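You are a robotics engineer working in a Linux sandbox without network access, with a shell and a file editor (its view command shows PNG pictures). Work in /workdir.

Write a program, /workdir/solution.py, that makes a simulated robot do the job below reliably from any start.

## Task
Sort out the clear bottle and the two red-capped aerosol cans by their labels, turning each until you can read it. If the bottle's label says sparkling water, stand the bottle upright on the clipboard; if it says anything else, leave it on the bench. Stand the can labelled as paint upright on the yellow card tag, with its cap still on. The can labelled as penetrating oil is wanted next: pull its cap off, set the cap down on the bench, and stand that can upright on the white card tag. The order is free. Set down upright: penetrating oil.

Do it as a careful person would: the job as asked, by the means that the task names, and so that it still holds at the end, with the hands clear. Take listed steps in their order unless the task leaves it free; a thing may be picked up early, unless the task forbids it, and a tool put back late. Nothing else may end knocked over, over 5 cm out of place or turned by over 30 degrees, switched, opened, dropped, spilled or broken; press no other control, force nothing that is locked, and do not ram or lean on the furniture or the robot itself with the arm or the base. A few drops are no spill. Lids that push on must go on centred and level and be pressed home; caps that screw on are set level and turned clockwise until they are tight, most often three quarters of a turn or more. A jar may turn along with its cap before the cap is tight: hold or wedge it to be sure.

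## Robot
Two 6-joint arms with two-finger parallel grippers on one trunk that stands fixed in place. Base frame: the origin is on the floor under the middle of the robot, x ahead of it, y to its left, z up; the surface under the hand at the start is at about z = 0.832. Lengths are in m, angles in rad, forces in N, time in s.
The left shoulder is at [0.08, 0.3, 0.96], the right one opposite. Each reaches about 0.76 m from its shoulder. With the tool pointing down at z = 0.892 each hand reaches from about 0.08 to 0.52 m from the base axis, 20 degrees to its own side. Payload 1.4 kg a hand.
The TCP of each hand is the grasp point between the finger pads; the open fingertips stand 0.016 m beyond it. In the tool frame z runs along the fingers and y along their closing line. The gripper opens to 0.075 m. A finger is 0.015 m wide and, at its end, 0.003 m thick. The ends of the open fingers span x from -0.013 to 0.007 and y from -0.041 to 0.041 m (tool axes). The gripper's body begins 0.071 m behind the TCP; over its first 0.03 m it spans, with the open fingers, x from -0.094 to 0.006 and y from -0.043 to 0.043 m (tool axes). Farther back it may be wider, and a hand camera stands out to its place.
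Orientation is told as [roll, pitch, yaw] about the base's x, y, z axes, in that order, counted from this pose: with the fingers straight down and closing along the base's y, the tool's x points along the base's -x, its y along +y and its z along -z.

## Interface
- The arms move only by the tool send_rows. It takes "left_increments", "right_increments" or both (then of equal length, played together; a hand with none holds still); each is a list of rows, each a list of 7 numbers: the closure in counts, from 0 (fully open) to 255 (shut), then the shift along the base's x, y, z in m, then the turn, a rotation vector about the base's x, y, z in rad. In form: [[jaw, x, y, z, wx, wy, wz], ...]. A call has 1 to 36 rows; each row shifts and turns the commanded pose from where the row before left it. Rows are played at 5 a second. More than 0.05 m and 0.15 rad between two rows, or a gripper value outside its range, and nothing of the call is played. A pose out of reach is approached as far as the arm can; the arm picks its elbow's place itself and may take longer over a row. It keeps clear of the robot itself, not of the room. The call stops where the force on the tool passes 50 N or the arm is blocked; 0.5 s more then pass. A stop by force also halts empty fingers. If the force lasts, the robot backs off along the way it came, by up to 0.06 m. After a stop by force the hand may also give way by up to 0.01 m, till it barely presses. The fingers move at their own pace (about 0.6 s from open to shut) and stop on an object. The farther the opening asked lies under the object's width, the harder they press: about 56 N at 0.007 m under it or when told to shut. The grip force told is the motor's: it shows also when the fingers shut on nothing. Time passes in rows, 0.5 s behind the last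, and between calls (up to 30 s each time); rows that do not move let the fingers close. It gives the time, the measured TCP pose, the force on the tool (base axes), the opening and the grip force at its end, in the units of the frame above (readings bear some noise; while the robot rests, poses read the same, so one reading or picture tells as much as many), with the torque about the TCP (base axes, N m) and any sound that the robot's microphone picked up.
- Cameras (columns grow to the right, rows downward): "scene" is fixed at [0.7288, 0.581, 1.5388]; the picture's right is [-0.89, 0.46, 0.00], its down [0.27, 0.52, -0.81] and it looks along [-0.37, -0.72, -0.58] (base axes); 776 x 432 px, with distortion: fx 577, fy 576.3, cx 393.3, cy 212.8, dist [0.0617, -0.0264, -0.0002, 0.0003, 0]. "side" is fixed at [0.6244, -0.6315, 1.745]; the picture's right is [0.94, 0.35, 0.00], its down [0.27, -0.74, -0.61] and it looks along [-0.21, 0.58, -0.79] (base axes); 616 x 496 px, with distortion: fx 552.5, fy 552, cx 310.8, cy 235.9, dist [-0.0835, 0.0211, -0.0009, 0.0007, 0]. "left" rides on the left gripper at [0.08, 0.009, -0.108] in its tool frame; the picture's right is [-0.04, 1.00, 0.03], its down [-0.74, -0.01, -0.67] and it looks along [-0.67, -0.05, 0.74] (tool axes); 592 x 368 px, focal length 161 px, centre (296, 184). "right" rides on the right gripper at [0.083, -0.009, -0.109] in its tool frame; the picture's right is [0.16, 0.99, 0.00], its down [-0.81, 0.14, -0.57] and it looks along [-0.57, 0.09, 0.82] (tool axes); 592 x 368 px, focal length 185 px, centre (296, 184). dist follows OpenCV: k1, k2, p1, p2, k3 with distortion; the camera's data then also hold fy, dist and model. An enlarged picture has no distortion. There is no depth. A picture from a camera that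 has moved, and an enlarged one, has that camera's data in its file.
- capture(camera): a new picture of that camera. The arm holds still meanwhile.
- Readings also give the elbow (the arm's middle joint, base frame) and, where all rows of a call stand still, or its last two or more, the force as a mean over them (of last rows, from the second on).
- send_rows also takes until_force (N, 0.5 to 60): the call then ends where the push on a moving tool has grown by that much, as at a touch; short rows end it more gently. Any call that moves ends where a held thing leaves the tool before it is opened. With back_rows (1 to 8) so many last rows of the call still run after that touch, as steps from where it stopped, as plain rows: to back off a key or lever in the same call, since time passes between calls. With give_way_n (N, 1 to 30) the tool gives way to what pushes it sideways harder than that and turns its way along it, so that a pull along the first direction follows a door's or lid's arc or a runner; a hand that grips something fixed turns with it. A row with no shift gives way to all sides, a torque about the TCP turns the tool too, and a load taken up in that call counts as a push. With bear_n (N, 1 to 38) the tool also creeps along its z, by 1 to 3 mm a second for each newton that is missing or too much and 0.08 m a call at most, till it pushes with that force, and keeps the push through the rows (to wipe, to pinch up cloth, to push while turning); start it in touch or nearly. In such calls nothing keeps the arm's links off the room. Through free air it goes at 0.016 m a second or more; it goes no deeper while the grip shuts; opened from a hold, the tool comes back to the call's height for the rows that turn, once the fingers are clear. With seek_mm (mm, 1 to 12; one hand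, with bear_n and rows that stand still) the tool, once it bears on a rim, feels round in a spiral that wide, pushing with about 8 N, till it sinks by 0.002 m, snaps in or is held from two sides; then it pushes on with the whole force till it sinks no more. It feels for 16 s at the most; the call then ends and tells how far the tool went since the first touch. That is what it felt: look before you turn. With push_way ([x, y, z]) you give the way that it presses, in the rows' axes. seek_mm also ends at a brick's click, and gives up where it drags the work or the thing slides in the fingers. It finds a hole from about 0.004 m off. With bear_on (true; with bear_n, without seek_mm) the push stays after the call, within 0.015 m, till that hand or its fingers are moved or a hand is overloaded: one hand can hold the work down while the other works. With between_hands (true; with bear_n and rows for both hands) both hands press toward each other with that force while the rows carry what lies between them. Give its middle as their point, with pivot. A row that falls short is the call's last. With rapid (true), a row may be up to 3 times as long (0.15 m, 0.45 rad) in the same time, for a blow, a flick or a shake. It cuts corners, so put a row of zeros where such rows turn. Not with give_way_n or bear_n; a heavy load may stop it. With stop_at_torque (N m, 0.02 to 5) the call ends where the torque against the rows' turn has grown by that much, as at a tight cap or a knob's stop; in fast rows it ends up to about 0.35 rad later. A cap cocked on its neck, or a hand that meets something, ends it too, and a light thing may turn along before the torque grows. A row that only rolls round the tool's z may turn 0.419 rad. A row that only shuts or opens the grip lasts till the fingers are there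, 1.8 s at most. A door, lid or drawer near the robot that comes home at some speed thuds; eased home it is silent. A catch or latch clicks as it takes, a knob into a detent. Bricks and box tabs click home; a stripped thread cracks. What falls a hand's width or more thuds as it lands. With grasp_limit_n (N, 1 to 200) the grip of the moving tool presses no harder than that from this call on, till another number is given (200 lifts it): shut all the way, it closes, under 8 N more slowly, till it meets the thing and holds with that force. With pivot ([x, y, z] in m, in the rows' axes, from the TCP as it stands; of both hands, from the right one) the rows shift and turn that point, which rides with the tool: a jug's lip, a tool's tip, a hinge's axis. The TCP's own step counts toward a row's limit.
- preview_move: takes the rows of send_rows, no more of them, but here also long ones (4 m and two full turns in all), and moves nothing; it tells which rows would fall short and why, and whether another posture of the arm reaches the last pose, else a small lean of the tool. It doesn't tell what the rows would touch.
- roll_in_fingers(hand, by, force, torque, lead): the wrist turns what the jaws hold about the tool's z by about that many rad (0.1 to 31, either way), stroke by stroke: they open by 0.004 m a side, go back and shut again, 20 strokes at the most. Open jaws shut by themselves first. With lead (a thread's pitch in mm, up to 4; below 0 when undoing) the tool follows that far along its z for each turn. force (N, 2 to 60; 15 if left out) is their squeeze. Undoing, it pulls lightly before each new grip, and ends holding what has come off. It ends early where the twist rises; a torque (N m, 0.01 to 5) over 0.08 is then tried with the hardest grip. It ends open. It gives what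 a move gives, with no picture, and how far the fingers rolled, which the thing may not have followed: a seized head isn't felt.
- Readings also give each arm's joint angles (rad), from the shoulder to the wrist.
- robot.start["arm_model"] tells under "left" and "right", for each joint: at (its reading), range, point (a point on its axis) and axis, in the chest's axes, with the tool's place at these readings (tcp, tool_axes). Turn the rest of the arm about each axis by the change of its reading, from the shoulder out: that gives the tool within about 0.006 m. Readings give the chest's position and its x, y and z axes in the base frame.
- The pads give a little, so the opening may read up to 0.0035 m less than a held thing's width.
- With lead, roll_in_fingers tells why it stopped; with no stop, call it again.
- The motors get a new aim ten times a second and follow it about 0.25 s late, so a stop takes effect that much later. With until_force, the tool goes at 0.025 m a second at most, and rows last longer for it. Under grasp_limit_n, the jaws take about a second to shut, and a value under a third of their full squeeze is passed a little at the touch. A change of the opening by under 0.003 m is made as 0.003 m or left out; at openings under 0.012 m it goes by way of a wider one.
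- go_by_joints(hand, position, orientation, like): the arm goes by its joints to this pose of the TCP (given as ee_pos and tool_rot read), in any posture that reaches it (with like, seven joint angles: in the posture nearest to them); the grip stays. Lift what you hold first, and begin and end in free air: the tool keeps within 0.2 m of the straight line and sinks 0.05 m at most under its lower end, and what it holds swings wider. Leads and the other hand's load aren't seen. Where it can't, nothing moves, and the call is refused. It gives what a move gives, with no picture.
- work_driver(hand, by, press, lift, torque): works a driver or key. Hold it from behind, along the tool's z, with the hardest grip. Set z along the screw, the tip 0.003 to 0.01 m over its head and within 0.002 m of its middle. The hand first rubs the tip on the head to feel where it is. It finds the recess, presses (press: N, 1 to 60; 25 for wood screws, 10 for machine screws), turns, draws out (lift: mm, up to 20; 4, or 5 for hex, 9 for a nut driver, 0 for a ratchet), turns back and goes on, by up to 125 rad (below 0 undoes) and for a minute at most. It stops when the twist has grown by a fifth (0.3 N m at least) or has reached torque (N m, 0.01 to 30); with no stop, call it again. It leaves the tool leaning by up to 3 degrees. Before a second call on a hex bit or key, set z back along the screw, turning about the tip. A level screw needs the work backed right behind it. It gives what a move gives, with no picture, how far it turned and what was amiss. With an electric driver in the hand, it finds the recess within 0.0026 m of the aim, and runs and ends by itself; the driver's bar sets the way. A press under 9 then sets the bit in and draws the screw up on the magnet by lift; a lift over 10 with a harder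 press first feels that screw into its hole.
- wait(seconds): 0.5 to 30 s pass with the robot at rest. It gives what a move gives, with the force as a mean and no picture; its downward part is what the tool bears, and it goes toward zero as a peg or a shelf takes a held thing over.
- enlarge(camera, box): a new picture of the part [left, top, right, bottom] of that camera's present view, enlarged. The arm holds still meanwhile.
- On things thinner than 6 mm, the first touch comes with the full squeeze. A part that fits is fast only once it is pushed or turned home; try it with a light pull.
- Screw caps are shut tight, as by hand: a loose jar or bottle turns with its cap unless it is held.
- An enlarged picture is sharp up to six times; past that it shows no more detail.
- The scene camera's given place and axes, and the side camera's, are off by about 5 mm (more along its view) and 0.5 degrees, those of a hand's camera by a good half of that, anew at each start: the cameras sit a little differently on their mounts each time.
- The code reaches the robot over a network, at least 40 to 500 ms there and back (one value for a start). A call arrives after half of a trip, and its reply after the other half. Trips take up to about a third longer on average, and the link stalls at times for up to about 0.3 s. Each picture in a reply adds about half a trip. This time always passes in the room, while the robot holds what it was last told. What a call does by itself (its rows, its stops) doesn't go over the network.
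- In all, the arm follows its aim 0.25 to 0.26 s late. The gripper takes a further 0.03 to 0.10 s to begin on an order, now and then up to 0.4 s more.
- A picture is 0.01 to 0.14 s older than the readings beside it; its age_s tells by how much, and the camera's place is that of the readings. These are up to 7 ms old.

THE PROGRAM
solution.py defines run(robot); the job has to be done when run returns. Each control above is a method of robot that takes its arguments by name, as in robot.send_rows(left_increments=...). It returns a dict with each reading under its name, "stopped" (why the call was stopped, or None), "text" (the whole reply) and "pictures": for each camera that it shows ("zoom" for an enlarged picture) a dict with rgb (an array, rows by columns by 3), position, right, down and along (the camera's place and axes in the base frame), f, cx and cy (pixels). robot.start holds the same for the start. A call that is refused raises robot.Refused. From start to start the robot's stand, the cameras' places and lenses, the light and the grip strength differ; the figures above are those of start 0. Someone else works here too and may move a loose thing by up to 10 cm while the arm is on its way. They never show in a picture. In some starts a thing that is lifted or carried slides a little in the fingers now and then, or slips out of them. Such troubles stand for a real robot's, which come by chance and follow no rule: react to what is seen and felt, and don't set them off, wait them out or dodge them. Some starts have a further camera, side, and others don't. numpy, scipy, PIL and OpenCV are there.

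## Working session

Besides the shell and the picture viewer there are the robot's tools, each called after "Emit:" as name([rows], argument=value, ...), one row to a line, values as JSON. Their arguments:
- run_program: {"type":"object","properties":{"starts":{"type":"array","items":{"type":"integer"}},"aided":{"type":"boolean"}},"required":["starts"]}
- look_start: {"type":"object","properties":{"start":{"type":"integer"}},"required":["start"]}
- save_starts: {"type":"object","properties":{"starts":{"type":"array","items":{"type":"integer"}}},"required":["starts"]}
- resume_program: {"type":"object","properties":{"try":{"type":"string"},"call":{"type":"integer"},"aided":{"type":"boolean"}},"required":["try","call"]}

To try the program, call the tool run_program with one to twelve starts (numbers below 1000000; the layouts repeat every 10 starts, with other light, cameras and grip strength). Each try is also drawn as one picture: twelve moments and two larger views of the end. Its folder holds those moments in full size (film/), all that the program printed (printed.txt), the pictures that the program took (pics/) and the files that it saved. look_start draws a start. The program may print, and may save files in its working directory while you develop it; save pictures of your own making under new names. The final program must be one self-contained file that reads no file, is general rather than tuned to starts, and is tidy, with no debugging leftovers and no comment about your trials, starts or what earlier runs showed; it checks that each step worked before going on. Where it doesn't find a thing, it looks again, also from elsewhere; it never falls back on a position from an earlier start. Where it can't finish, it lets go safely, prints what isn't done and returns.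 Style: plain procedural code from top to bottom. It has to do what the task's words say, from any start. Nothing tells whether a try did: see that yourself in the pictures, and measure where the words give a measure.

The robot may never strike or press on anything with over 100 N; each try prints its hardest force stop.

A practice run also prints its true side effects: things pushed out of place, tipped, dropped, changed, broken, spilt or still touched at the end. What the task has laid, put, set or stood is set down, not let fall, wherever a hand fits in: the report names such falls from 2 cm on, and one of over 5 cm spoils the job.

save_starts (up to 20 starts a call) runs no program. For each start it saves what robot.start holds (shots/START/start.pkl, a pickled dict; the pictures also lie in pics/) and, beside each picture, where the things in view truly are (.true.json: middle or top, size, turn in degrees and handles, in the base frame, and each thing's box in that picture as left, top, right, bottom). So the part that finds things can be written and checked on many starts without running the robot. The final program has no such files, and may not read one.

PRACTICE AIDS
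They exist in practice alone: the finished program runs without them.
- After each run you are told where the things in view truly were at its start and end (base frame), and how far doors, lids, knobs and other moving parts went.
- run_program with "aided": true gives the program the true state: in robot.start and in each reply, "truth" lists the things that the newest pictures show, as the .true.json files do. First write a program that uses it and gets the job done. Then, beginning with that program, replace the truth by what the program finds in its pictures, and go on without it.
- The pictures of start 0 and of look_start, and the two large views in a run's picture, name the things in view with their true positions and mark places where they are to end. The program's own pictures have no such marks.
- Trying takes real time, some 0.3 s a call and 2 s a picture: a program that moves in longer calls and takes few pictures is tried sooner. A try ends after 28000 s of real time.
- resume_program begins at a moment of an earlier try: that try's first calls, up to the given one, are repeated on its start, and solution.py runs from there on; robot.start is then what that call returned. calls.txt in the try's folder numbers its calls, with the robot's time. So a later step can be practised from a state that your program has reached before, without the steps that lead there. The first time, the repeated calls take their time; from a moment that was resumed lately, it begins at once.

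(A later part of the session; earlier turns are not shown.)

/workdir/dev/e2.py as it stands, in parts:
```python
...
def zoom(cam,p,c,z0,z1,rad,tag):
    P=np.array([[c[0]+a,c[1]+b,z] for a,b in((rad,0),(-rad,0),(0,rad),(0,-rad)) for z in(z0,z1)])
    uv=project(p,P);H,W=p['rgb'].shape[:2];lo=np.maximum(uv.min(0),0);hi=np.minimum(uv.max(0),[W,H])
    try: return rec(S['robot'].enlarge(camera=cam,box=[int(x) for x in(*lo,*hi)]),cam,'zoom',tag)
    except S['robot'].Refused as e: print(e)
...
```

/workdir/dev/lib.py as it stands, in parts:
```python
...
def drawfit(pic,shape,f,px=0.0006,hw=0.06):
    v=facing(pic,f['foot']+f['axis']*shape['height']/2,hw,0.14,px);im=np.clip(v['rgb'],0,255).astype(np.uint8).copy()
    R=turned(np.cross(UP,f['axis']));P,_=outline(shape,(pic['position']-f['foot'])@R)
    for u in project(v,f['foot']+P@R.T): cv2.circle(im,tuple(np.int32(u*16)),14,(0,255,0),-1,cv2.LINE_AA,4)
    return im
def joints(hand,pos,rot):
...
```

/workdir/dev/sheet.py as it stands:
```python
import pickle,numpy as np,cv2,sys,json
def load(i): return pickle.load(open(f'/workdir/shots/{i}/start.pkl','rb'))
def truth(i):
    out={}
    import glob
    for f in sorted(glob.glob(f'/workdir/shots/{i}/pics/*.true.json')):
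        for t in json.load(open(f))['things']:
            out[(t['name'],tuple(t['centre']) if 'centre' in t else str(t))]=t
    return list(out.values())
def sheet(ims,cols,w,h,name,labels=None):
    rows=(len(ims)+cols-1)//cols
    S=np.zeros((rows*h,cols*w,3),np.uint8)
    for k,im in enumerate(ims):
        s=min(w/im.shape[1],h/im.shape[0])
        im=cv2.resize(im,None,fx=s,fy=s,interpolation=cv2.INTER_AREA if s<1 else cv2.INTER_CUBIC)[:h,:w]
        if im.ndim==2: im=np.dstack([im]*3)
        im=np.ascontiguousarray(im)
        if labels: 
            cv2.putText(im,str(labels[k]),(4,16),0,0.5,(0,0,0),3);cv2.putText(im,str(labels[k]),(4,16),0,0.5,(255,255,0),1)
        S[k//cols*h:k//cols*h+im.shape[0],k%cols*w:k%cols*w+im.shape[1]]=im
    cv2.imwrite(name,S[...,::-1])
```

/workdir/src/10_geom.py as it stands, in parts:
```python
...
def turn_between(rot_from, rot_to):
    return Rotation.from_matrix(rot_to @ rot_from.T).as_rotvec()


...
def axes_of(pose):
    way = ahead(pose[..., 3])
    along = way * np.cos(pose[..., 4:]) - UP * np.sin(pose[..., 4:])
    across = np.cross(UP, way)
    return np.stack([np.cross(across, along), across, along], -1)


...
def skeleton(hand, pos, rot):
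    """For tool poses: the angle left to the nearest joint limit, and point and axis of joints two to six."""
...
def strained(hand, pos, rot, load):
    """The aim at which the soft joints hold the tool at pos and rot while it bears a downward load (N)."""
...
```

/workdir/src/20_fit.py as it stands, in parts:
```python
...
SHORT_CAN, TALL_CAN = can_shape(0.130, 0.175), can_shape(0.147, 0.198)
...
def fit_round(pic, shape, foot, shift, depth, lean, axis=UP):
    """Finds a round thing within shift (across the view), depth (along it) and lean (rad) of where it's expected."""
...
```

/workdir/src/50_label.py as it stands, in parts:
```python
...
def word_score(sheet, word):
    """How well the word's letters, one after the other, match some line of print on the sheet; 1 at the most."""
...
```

View /workdir/view/a.png

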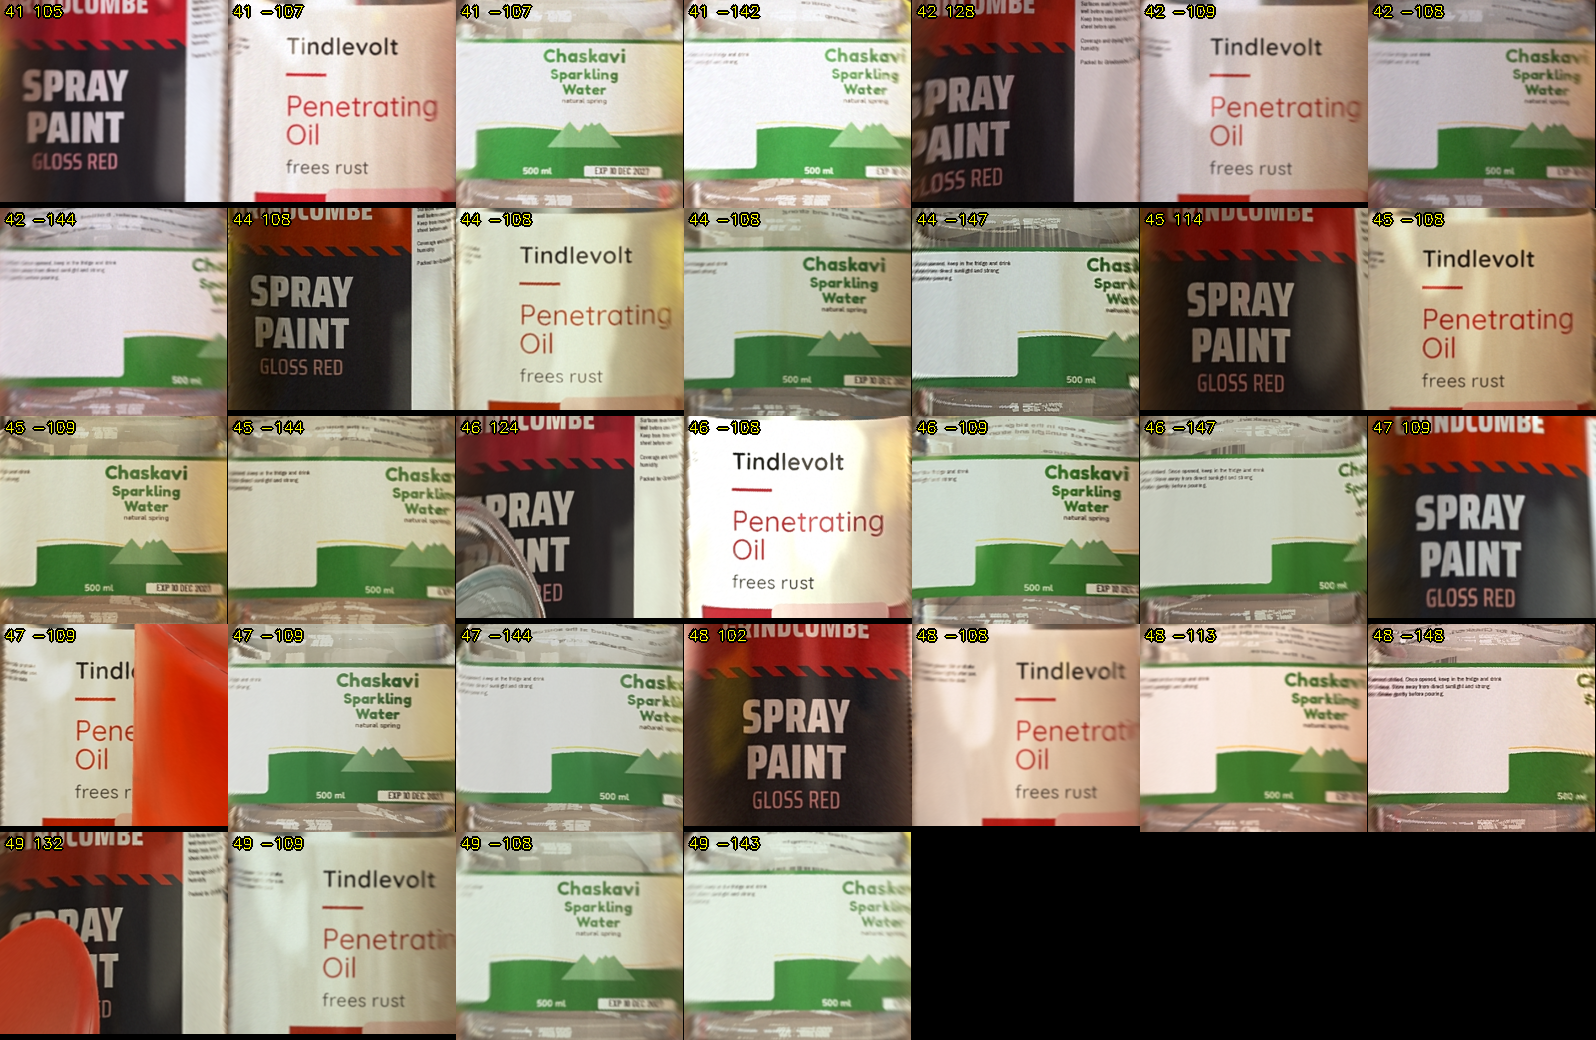

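```bash
cd /workdir/dev; cat > /tmp/a.py <<'E'
import sys; sys.path.insert(0,'/workdir/dev')
from lib import *
from multiprocessing import Pool
cv2.setNumThreads(1)
W=('sparkling','water','paint','penetrating','oil')
def job(f):
    return f,[(h,c,[word_score(im,w) for w in W]) for h,c,im in pickle.load(open(f,'rb'))[1]]
R=Pool(2).map(job,sorted(glob.glob('/workdir/runs/007_*/out.pkl')))
pickle.dump(R,open('/tmp/ws.pkl','wb'))
own={0.216:[0,1],0.198:[2],0.175:[3,4]};false=np.zeros(5)
for f,L in R:
    for H in own:
        print(f.split('/')[3][-2:],H,' '.join('%s:%s'%(c if not isinstance(c,str) else c[:2]+c.lstrip('abcdefghijklmnopqrstuvwxyz'),'/'.join('%d'%(100*s[i]) for i in own[H])) for h,c,s in L if h==H))
    for h,c,s in L:
        for i in range(5):
            if i not in own[h]: false[i]=max(false[i],s[i])
print(false.round(2).tolist())
E
time python3 /tmp/a.py
```

```text
41 0.216 -107:89/87 -142:84/86 sc-65:87/87 si52:63/64 le127:63/66 ri-141:84/87
41 0.198 105:85 sc-74:50 si48:86 le147:63 ri-130:59
41 0.175 -107:84/86 sc-77:54/84 si37:56/66 le171:49/81 ri-121:84/89
42 0.216 -108:81/85 -144:59/71 sc139:62/62 si26:63/65 le137:60/60 ri-141:59/67
42 0.198 128:60 sc163:56 si0:49 le164:57 ri-130:58
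42 0.175 -109:82/88 sc-179:45/84 si-19:51/85 le-176:50/86 ri-121:64/89
44 0.216 -108:86/88 -147:60/66 sc133:62/66 si-76:90/88 le-178:60/64 ri-122:84/86
44 0.198 108:84 sc116:86 si-72:52 le159:57 ri-130:59
44 0.175 -108:83/86 sc104:48/64 si-62:63/86 le135:43/61 ri-145:55/84
45 0.216 -109:90/87 -144:70/87 sc70:60/64 si-27:65/72 le132:61/61 ri-143:81/85
45 0.198 114:85 sc68:86 si-48:50 le156:62 ri-128:59
45 0.175 -108:86/89 sc47:55/64 si-55:52/86 le177:49/85 ri-121:86/89
46 0.216 -109:88/86 -147:57/66 sc-83:49/59 si32:63/65 le-179:59/59 ri-119:81/86
46 0.198 124:58 sc-84:52 si51:83 le161:63 ri-129:60
46 0.175 -108:86/88 sc-79:85/87 si62:55/65 le136:48/61 ri-141:54/88
47 0.216 -109:89/88 -144:64/70 sc-50:90/87 si71:62/66 le130:62/65 ri-146:65/71
47 0.198 109:86 sc-61:52 si71:87 le147:65 ri-138:57
47 0.175 -109:40/85 sc-67:84/89 si60:59/69 le170:52/61 ri-125:57/87
48 0.216 -113:79/84 -148:59/66 sc-38:90/87 si-92:90/88 le164:61/60 ri-129:70/70
48 0.198 102:85 sc-19:55 si-90:55 le142:81 ri-139:56
48 0.175 -108:57/86 sc-47:84/88 si-90:47/84 le-173:49/60 ri-120:60/84
49 0.216 -108:89/88 -143:75/81 sc75:63/64 si-64:90/88 le135:62/61 ri-142:77/81
49 0.198 132:58 sc77:84 si-76:53 le160:64 ri-132:59
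49 0.175 -109:56/86 sc58:57/69 si-74:44/88 le175:47/60 ri-121:57/86
[0.62, 0.71, 0.71, 0.65, 0.79]
real	3m22.143s
user	6m40.290s
sys	0m0.800s
```

```bash
cd /workdir/dev; cat e3.py; python3 - <<'E'
from sheet import *
import collections
c=collections.defaultdict(list)
for i in range(20):
    for t in truth(i):
        if t['name'] not in ('spray can','penetrating oil can','water bottle','bundle tag','clipboard','lid'): c[t['name']].append((i,[round(v,2) for v in t.get('centre',t.get('top',[0]))],t.get('size')))
for k,v in c.items(): print(k,len(v),v[:2])
E
```

```text
def sight(cell,hand,thing,wide):
    shape=thing['shape'];pic=close_up(cell,hand,thing['at'],0.05,-0.02,shape['height']+0.02)
    fit=fit_round(pic,shape,thing['at'],*((0.035,0.03,0.13) if wide else (0.008,0.008,0.03)))
    pos,rot=tool(cell,hand);level=turned(np.cross(fit['axis'],UP));h=(pos[2]-thing['at'][2])
    seen=pos+level@(fit['foot']-pos)
    print('fit',round(fit['score'],2),(seen-thing['at'])*1e3,np.degrees(fit['axis'][:2]))
    if wide is not None:
        cell['trim'][hand]=cell['trim'][hand]@rot.T@level@rot;cell['offset'][hand]=cell['offset'][hand]+thing['at']-seen
        print('lateral',(thing['at']-tool(cell,hand)[0])@rot[:,1]*1e3)
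def grab(cell,hand,thing,hd,dip,h,force):
    R=attitude(hd,dip);g=thing['at']+h*UP
    move(cell,hand,g-0.085*ahead(hd)+UP*(0.3-h),R)
    move(cell,hand,g-0.085*ahead(hd),R)
    for k,s in enumerate((0.05,0.028,-0.005)):
        sight(cell,hand,thing,k==0);move(cell,hand,g-s*ahead(hd),R,0.05)
    sight(cell,hand,thing,False)
    set_jaws(cell,hand,SHUT,grasp_limit_n=force);sight(cell,hand,thing,None)
def tr(cell,names):
    print([(t['name'],t['centre'],t['tilt'],t['yaw'],t['foot_top_z']) for t in cell['robot'].capture(camera='scene')['truth'] if t['name'] in names])
def park(cell,h): move(cell,h,np.array([0.24,SIDE[h]*.27,1.10]),attitude(-SIDE[h]*.2,0.85))
def leave(cell,h):
    set_jaws(cell,h,OPEN);p,R=tool(cell,h);p=p-0.07*ahead(bearing(R[:,2]));move(cell,h,p,speed=0.06);move(cell,h,np.r_[p[:2],1.13]);park(cell,h)
def down(cell,h,n):
    for _ in range(n): play(cell,h,[[0,0,-0.002,0,0,0]]*2)
def run(robot):
    cell=dict(robot=robot,reply=robot.start,jaw={h:0 for h in SIDE},offset={h:np.zeros(3) for h in SIDE},seat={h:np.zeros(3) for h in SIDE},trim={h:np.eye(3) for h in SIDE})
    for h in SIDE:
        print(camera_seat(robot.start['pictures'][h],*tool(cell,h)))
        move(cell,h,tool(cell,h)[0]+[-0.02,0,0.1]);park(cell,h)
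        cell['seat'][h],s=camera_seat(picture(cell,h),*tool(cell,h));print(cell['seat'][h],s)
    T={t['name']:np.r_[t['centre'][:2],t['foot_top_z'][0]] for t in robot.start['truth'] if 'size' in t}
    tags=sorted([np.r_[t['centre']] for t in robot.start['truth'] if t['name']=='bundle tag'],key=lambda p:p[0])
    for name,shape,h,goal,hg,force in(('spray can',TALL_CAN,'left',tags[1],0.115,40),('water bottle',BOTTLE,'right',T['clipboard']+[0,0,0.004],0.103,30)):
        th=dict(at=T[name],shape=shape);hd=bearing(T[name]-mount(h))
        grab(cell,h,th,hd,0.27,hg,force);tr(cell,[name])
        move_exactly(cell,h,T[name]+(hg+0.03)*UP,attitude(hd,.27));tr(cell,[name]);th['at']=T[name]+0.03*UP;sight(cell,h,th,None)
        hd=bearing(goal-mount(h))
        move_exactly(cell,h,goal+(hg+0.03)*UP,attitude(hd,.27));tr(cell,[name]);th['at']=goal+0.03*UP;sight(cell,h,th,None)
        if h=='left': down(cell,h,13)
        else:
            play(cell,h,[[0,0,-0.003,0,0,0]]*5);play(cell,h,[[0,0,-0.002,0,0,0]]*22,until_force=6);print(cell['reply']['text']);play(cell,h,np.zeros((3,6)))
        tr(cell,[name]);leave(cell,h);tr(cell,[name]);print(goal)
    name='penetrating oil can';th=dict(at=T[name],shape=SHORT_CAN);h='left';hd=bearing(T[name]-mount(h))
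    grab(cell,h,th,hd,0.27,0.1,40);move_exactly(cell,h,T[name]+0.13*UP,attitude(hd,.27))
    move_exactly(cell,h,tags[0]+0.13*UP,attitude(-0.5,.27));play(cell,h,[[0,0,-0.003,0,0,0]]*5);play(cell,h,[[0,0,-0.002,0,0,0]]*22,until_force=6);leave(cell,h);tr(cell,[name]);print(tags[0])
    th['at']=tags[0]
    grab(cell,'right',th,np.radians(103),0.22,0.097,60)
    down(cell,'right',3)
    grab(cell,'left',th,np.radians(-70),0.8,0.155,30)
    for c in('scene','side'): close_up(cell,c,th['at'],0.1,0,0.25)
    for _ in range(14):
        play(cell,'left',[[0,0,0.003,0,0,0]]*2);r=cell['reply'];print('      R',r['right_ee_pos'],r['right_contact_force'],[(t['centre'],t['tilt']) for t in r['truth'] if t['name'] in(name,'lid') and dist(t['centre'],tags[0])<0.05])
    for c in('scene','side'): close_up(cell,c,th['at'],0.1,0,0.25)
    picture(cell,'left');picture(cell,'right')
    p,R=tool(cell,'left');move(cell,'left',p-0.08*ahead(bearing(R[:,2])))
    move_exactly(cell,'left',T[name]+0.1*UP,attitude(0,0.8));move_exactly(cell,'left',T[name]+0.05*UP,attitude(0,0.8));down(cell,'left',9);tr(cell,['lid'])
    for c in('scene','side'): close_up(cell,c,T[name],0.1,0,0.15)
    leave(cell,'left');leave(cell,'right');tr(cell,[name,'lid'])
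    for c in('scene','side','left','right'): close_up(cell,c,th['at'],0.05,0,0.2)
thin straight rod 24 [(0, [0.59, 0.35, 0.83], [0.006, 0.182, 0.006]), (0, [0.7, 0.29, 0.83], [0.006, 0.182, 0.006])]
vacuum flask 10 [(0, [0.3, -0.53, 0.96], [0.076, 0.076, 0.253]), (3, [0.56, -0.56, 0.95], [0.076, 0.076, 0.253])]
rusty thin straight rod 10 [(0, [0.65, 0.29, 0.83], [0.006, 0.182, 0.006]), (1, [0.6, 0.34, 0.84], [0.006, 0.182, 0.006])]
thin straight rod leg 16 [(0, [0.61, 0.13, 0.83], None), (2, [0.6, 0.21, 0.84], None)]
flask cup 6 [(0, [0.3, -0.53, 1.06], [0.074, 0.072, 0.066]), (6, [0.32, 0.59, 1.07], [0.074, 0.072, 0.066])]
rusty thin straight rod leg 6 [(0, [0.63, 0.08, 0.83], None), (6, [0.63, 0.21, 0.84], None)]
thin straight rod inner bend 15 [(1, [0.56, 0.24, 0.84], None), (2, [0.6, 0.33, 0.84], None)]
thin straight rod middle bend 15 [(1, [0.56, 0.22, 0.84], None), (2, [0.6, 0.32, 0.84], None)]
thin straight rod outer bend 14 [(1, [0.56, 0.21, 0.84], None), (3, [0.56, 0.26, 0.83], None)]
rusty thin straight rod inner bend 13 [(1, [0.6, 0.24, 0.84], None), (2, [0.63, 0.33, 0.84], None)]
rusty thin straight rod middle bend 11 [(1, [0.6, 0.23, 0.84], None), (2, [0.63, 0.31, 0.84], None)]
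rusty thin straight rod outer bend 10 [(1, [0.6, 0.22, 0.84], None), (2, [0.63, 0.3, 0.84], None)]
```

```bash
cd /workdir; cut -c1-170 runs/005_start22/trace.txt | sed -n 10,50p
```

```text
[0.0006 0.0011 0.0047] 0.5230490808339993
  #7 t11 l d [224, -59, 36] p [463.3, 211.6, 1142.6] r [0.9, -74.8, -13.0] F [-3.7, 2.1, -3.3] g 0.075 0.1 grab  
  #8 t14 l d [2, 0, -187] p [467.7, 211.5, 959.8] r [-0.2, -74.9, -12.3] F [0.3, -1.0, 1.6] g 0.075 0.0 grab  
  #9 enlarge left 003_zoom.png sight<grab
fit 0.64 [ 4.4797 -0.7071  5.4589] [-0.4476  2.6852]
lateral 0.5526996637420639
  #10 t16 l d [36, -8, 2] p [500.5, 203.9, 955.4] r [-7.6, -74.8, -5.0] F [-4.4, 1.0, 0.5] g 0.075 0.0 grab  
  #11 enlarge left 004_zoom.png sight<grab
fit 0.65 [-0.223  -0.5515 -0.2217] [-0.3166  0.0692]
lateral -0.8434794179989682
  #12 t18 l d [24, -5, 6] p [524.7, 198.8, 962.2] r [-11.2, -75.9, -1.3] F [-4.3, 0.3, 0.8] g 0.075 0.1 grab  
  #13 enlarge left 005_zoom.png sight<grab
fit 0.66 [ 0.0064 -0.5853  0.1918] [-0.1182  0.0005]
lateral -0.37429871976443385
  #14 t20 l d [32, -8, -1] p [557.2, 191.4, 963.5] r [-11.5, -76.3, -1.1] F [-3.8, 0.4, 0.8] g 0.075 0.0 grab  
  #15 enlarge left 006_zoom.png sight<grab
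fit 0.59 [ -0.4451  -2.1598 -14.8358] [-0.0836  0.0351]
lateral -2.03882484929956
  #16 t22 l d [0, 0, 0] p [557.5, 191.3, 963.9] r [-11.4, -76.3, -1.2] F [-3.0, 0.8, 0.9] g 0.0639 36.8 set_jaws<grab  
  #17 enlarge left 007_zoom.png sight<grab
fit 0.55 [ 0.0376  2.4076 -0.0991] [-0.2692  0.0969]
  #18 capture scene 008_scene.png 
[('spray can', [0.548, 0.196, 0.931], 0, 175.0, [0.841, 1.02])]
  #19 t24 l d [-6, -1, 13] p [553.8, 190.6, 965.2] r [-10.4, -74.8, -2.3] F [1.8, 0.7, -2.5] g 0.0639 36.8   
  #20 t25 l d [-2, -1, 11] p [549.1, 190.7, 966.1] r [-9.4, -73.6, -3.2] F [3.0, 0.1, -3.5] g 0.0639 36.6   
  #21 t26 l d [3, -1, 10] p [548.6, 190.9, 966.3] r [-9.4, -73.6, -3.2] F [3.7, -0.4, -3.2] g 0.0639 36.4   
  #22 capture scene 009_scene.png 
[('spray can', [0.537, 0.197, 0.932], 3, 176.0, [0.841, 1.023])]
  #23 enlarge left 010_zoom.png sight
fit 0.45 [ -9.8744   2.5847 -12.6611] [0.1225 0.7673]
  #24 t30 l d [108, -182, 11] p [653.8, 13.5, 969.2] r [-9.6, -74.6, -15.9] F [-0.3, 0.8, -3.6] g 0.0639 37.3   
  #25 t31 l d [3, -5, 8] p [655.7, 8.9, 968.9] r [-9.0, -74.3, -17.2] F [-13.3, 6.4, -4.7] g 0.0639 37.0   
  #26 t32 l d [1, 0, 9] p [656.6, 9.4, 971.1] r [-9.5, -74.7, -16.7] F [5.6, -3.2, -2.9] g 0.0639 36.9   
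  #27 capture scene 011_scene.png 
[('spray can', [0.649, 0.018, 0.933], 2, 162.0, [0.842, 1.024])]
  #28 enlarge left 012_zoom.png sight
fit 0.47 [-7.1998  2.7409 -9.783 ] [ 0.1316 -0.0255]
  #29 t34 l d [0, 0, -4] p [657.1, 8.1, 970.6] r [-9.5, -74.9, -16.7] F [0.3, 0.4, -2.3] g 0.0639 36.8 down  
  #30 t35 l d [0, 0, -4] p [658.1, 7.3, 970.2] r [-9.9, -75.5, -16.4] F [-0.2, 0.1, -2.7] g 0.0639 36.9 down  
  #31 t36 l d [0, 0, -4] p [659.2, 7.3, 969.9] r [-10.5, -76.2, -15.9] F [2.0, -1.2, -1.9] g 0.0639 37.1 down  
  #32 t37 l d [0, 0, -4] p [659.3, 7.0, 969.6] r [-10.8, -76.7, -15.6] F [1.1, 0.7, -2.3] g 0.0639 37.1 down  
```

View /workdir/start0/pics/000_side.png

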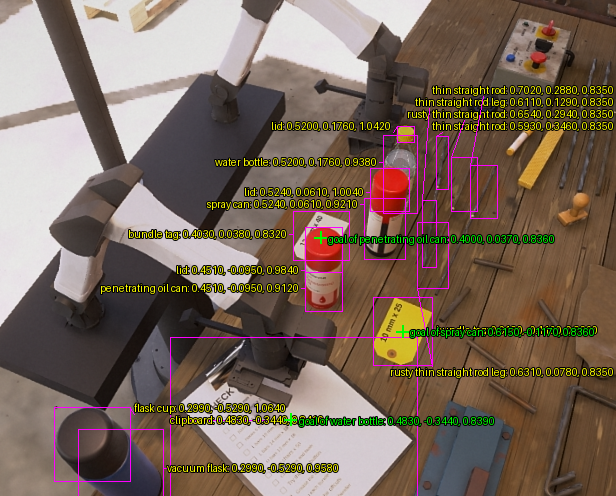

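```bash
cd /workdir; grep -n "" runs/005_start22/trace.txt | grep -A48 "grab" | tail -n 112 | grep -E "fit|lateral|pop|   R|grab|set_jaws" | cut -c1-200 | head -50; cd dev; python3 - <<'E'
from lib import *
import json
for h,p in(('left',[.4,.04,.985,np.radians(-70),.8]),('right',[.4,.04,.927,np.radians(103),.22])):
    p=np.array(p);R=axes_of(p)
    for f in(5,10,20):
        a,r=strained(h,p[:3],R,f);print(h,f,(a-p[:3])*1e3,np.degrees(turn_between(R,r)),skeleton(h,a,r)[0],joints(h,a,r))
fs=sorted(glob.glob('/workdir/runs/005_start22/pics/*zoom.png'))[-10:]
sheet([cv2.imread(f)[...,::-1] for f in fs],5,320,380,'../view/a.png',[os.path.basename(f) for f in fs])
E
```

```text
151:  #86 t109 l d [33, 0, -1] p [513.9, 336.4, 945.7] r [-8.1, -75.4, 12.3] F [-4.2, 0.3, -0.1] g 0.075 0.1 grab  
152:  #87 enlarge left 030_zoom.png sight<grab
153:fit 0.57 [ 0.376  -1.705  -2.8939] [-0.5452  0.0663]
154:lateral -1.825089103162335
155:  #88 t111 l d [0, 0, 0] p [514.6, 335.3, 945.6] r [-7.6, -75.3, 11.6] F [-4.4, 0.2, 0.8] g 0.0644 36.7 set_jaws<grab  
156:  #89 enlarge left 031_zoom.png sight<grab
157:fit 0.55 [-0.2604  0.6048  2.5753] [ 0.3846 -0.0331]
166:  #98 t129 l d [0, 0, 0] p [430.2, 128.5, 951.3] r [-8.0, -81.2, -20.7] F [-0.1, 0.1, 0.9] g 0.075 0.1 set_jaws<leave  
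173:  #103 t140 r d [196, 322, 39] p [439.3, 52.7, 1153.3] r [-11.6, -79.0, 113.6] F [-6.8, -2.6, -4.0] g 0.075 0.1 grab  
174:  #104 t142 r d [-1, 2, -207] p [439.5, 55.8, 949.2] r [-7.6, -79.0, 110.7] F [0.0, -0.7, 2.3] g 0.075 0.2 grab  
175:  #105 enlarge right 033_zoom.png sight<grab
176:fit 0.59 [17.7397  4.7542 -2.5158] [-1.597   0.6119]
177:lateral -17.567434390472886
178:  #106 t144 r d [9, 38, -6] p [444.5, 92.7, 941.2] r [-11.5, -78.7, 114.8] F [-4.4, -3.2, 0.9] g 0.075 0.1 grab  
179:  #107 enlarge right 034_zoom.png sight<grab
180:fit 0.54 [-0.2307 -0.2957  1.8424] [0.0883 0.1985]
181:lateral -5.177459538169597
182:  #108 t146 r d [-1, 22, 4] p [444.4, 114.4, 944.6] r [-14.3, -77.6, 116.9] F [-5.4, -3.3, 1.3] g 0.075 0.0 grab  
183:  #109 enlarge right 035_zoom.png sight<grab
184:fit 0.55 [0.0245 0.1715 0.5696] [-0.107  -0.2233]
185:lateral 1.6339825182445376
186:  #110 t148 r d [-9, 33, 1] p [435.2, 146.5, 946.1] r [-13.6, -77.9, 116.4] F [-4.2, -3.3, 1.0] g 0.075 0.0 grab  
187:  #111 enlarge right 036_zoom.png sight<grab
188:fit 0.45 [-0.0719 -0.2281 -1.8569] [ 0.1686 -0.3484]
189:lateral -0.6667984058175809
190:  #112 t150 r d [0, 0, 0] p [435.7, 146.9, 946.2] r [-13.8, -77.9, 116.6] F [-4.1, -3.1, 1.3] g 0.0641 52.9 set_jaws<grab  
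191:  #113 enlarge right 037_zoom.png sight<grab
192:fit 0.4 [-0.1652  0.7977  3.228 ] [-0.0108  0.5448]
196:  #117 t157 l d [149, -56, 42] p [387.7, 215.5, 1143.7] r [-1.3, -45.4, -65.1] F [-2.1, 0.1, -1.9] g 0.075 0.1 grab  
197:  #118 t159 l d [7, -4, -144] p [394.5, 212.0, 1000.3] r [-2.9, -45.9, -67.0] F [-3.6, -1.5, -1.8] g 0.075 0.0 grab  
198:  #119 enlarge left 038_zoom.png sight<grab
199:fit 0.63 [15.9006 -1.5087 -1.468 ] [-0.5664 -1.8856]
200:lateral 15.196894951397258
201:  #120 t161 l d [28, -34, -2] p [419.0, 177.4, 996.5] r [-1.7, -44.6, -68.1] F [-7.2, 0.4, -2.8] g 0.075 0.1 grab  
202:  #121 enlarge left 039_zoom.png sight<grab
203:fit 0.63 [-0.5624 -1.8252  0.4278] [-0.0802  0.4065]
204:lateral 4.046163822529952
205:  #122 t163 l d [10, -22, 2] p [429.1, 154.5, 998.3] r [-0.6, -44.3, -68.7] F [-3.2, 2.1, -1.6] g 0.075 0.1 grab  
206:  #123 enlarge left 040_zoom.png sight<grab
207:fit 0.61 [-0.019  -0.573   0.6939] [0.0176 0.1556]
208:lateral -0.3714142010231112
209:  #124 t165 l d [11, -31, 1] p [437.9, 136.2, 999.0] r [-0.9, -43.1, -67.0] F [-7.1, 6.0, -1.3] g 0.075 0.1 grab  
210:  #125 enlarge left 041_zoom.png sight<grab
211:fit 0.53 [ 3.7737 -3.9462  1.0165] [-0.5052  0.8238]
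212:lateral 0.020270173693231846
213:  #126 t167 l d [0, 0, 0] p [438.9, 134.7, 999.1] r [-1.1, -42.9, -66.8] F [-4.1, 4.4, 0.2] g 0.0643 30.6 set_jaws<grab  
214:  #127 enlarge left 042_zoom.png sight<grab
215:fit 0.48 [ 0.4734 -0.2948 -0.0306] [ 0.1168 -0.0128]
219:      R [0.4413, 0.1437, 0.9459] [1.1, -3.3, 3.0] [([0.444, 0.128, 0.923], 0), ([0.445, 0.127, 0.995], 0)]
221:      R [0.4415, 0.1435, 0.9461] [0.7, -3.0, 3.1] [([0.444, 0.127, 0.924], 1), ([0.445, 0.127, 0.996], 1)]
left 5 [ 10.7 -10.2  26.1] [-3.8 -4.6 -0.8] 0.9160266605364907 [-0.5  0.1  1.7  0.5 -0.5  0.5]
left 10 [ 19.5 -19.2  54.1] [-7.5 -9.2 -1.7] 0.8944668529080139 [-0.5  0.1  1.7  0.5 -0.5  0.5]
left 20 [ 30.9 -33.5 114.4] [-14.6 -18.6  -3.7] 0.8513472376510599 [-0.5  0.1  1.7  0.4 -0.5  0.5]
right 5 [ 2.9  5.8 27.2] [ 4.  -3.9  2.2] 0.10766513762523089 [ 0.5  0.5  1.8 -0.1  1.3 -0.7]
right 10 [ 3.8 10.2 54.4] [ 7.9 -7.8  4.6] 0.05765216516215643 [ 0.5  0.5  1.8 -0.1  1.3 -0.7]
right 20 [ -0.   14.8 108.1] [ 15.  -16.    9.8] -0.042373779763991815 [ 0.5  0.4  1.8 -0.2  1.4 -0.7]
```

View /workdir/view/a.png

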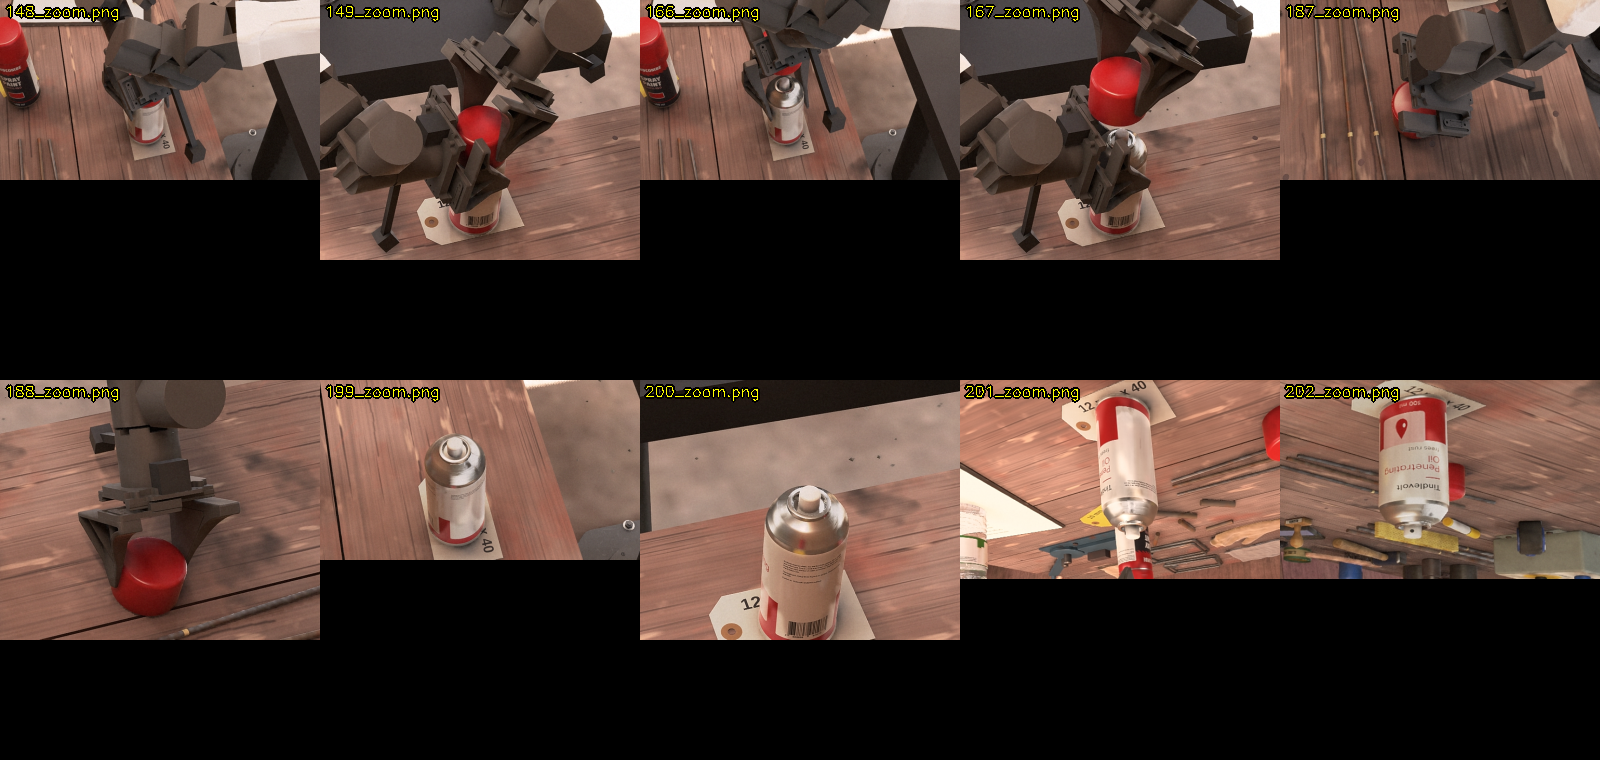

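```bash
cd /workdir/dev; tail -n 6 ../runs/005_start22/trace.txt | cut -c1-400; python3 - <<'E'
from lib import *
import json
BARE={"radius": 0.033, "height": 0.162, "colour": "red", "patch": (0.0323, 0.13, 0.175), "sure": 0.33,
 "walls": [(0.0323, 0.008, 0.0323, 0.118)],"rings": [(0.0323, 0.005), (0.0323, 0.114),(0.0165, 0.148),(0.006,0.162)]}
ims=[]
for k in(199,200,201,202):
    f=f'/workdir/runs/005_start22/pics/{k}_zoom';j=json.load(open(f+'.json'));pic={a:(np.array(b) if isinstance(b,list) else b) for a,b in j.items()};pic['rgb']=cv2.imread(f+'.png')[...,::-1].copy()
    fit=fit_round(pic,BARE,np.array([.444,.127,.841]),0.035,0.03,0.015 if k<201 else .13);print(fit['score'],fit['foot']*1e3,fit['colour'],fit_round(pic,SHORT_CAN,np.array([.444,.127,.841]),0.035,0.03,0.015 if k<201 else .13)['score'])
    ims.append(drawfit(pic,BARE,fit,0.0003,0.05)[130:-130])
sheet(ims,4,340,680,'../view/a.png')
E
```

```text
  #173 capture scene 052_scene.png 
[('penetrating oil can', [0.444, 0.13, 0.923], 0, -33.0, [0.842, 1.004]), ('lid', [0.532, -0.25, 1.055], 0, -8.0, [1.049, 1.062]), ('lid', [0.546, 0.325, 0.864], 0, 31.0, [0.841, 0.887])]
  #174 enlarge scene 053_zoom.png 
  #175 enlarge side 054_zoom.png 
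  #176 enlarge left 055_zoom.png 
  #177 enlarge right 056_zoom.png 
0.5165358334440486 [445.1 125.2 840. ] 0.0 0.41834808823180025
0.4934597235810232 [443.5 132.9 850.2] 0.0 0.3900565020228154
0.5442977684578064 [454.9 127.6 851.5] 0.044937376 0.41754136927626967
0.5410700406902428 [447.9 126.2 841.3] 0.0 0.4483358080295131
```

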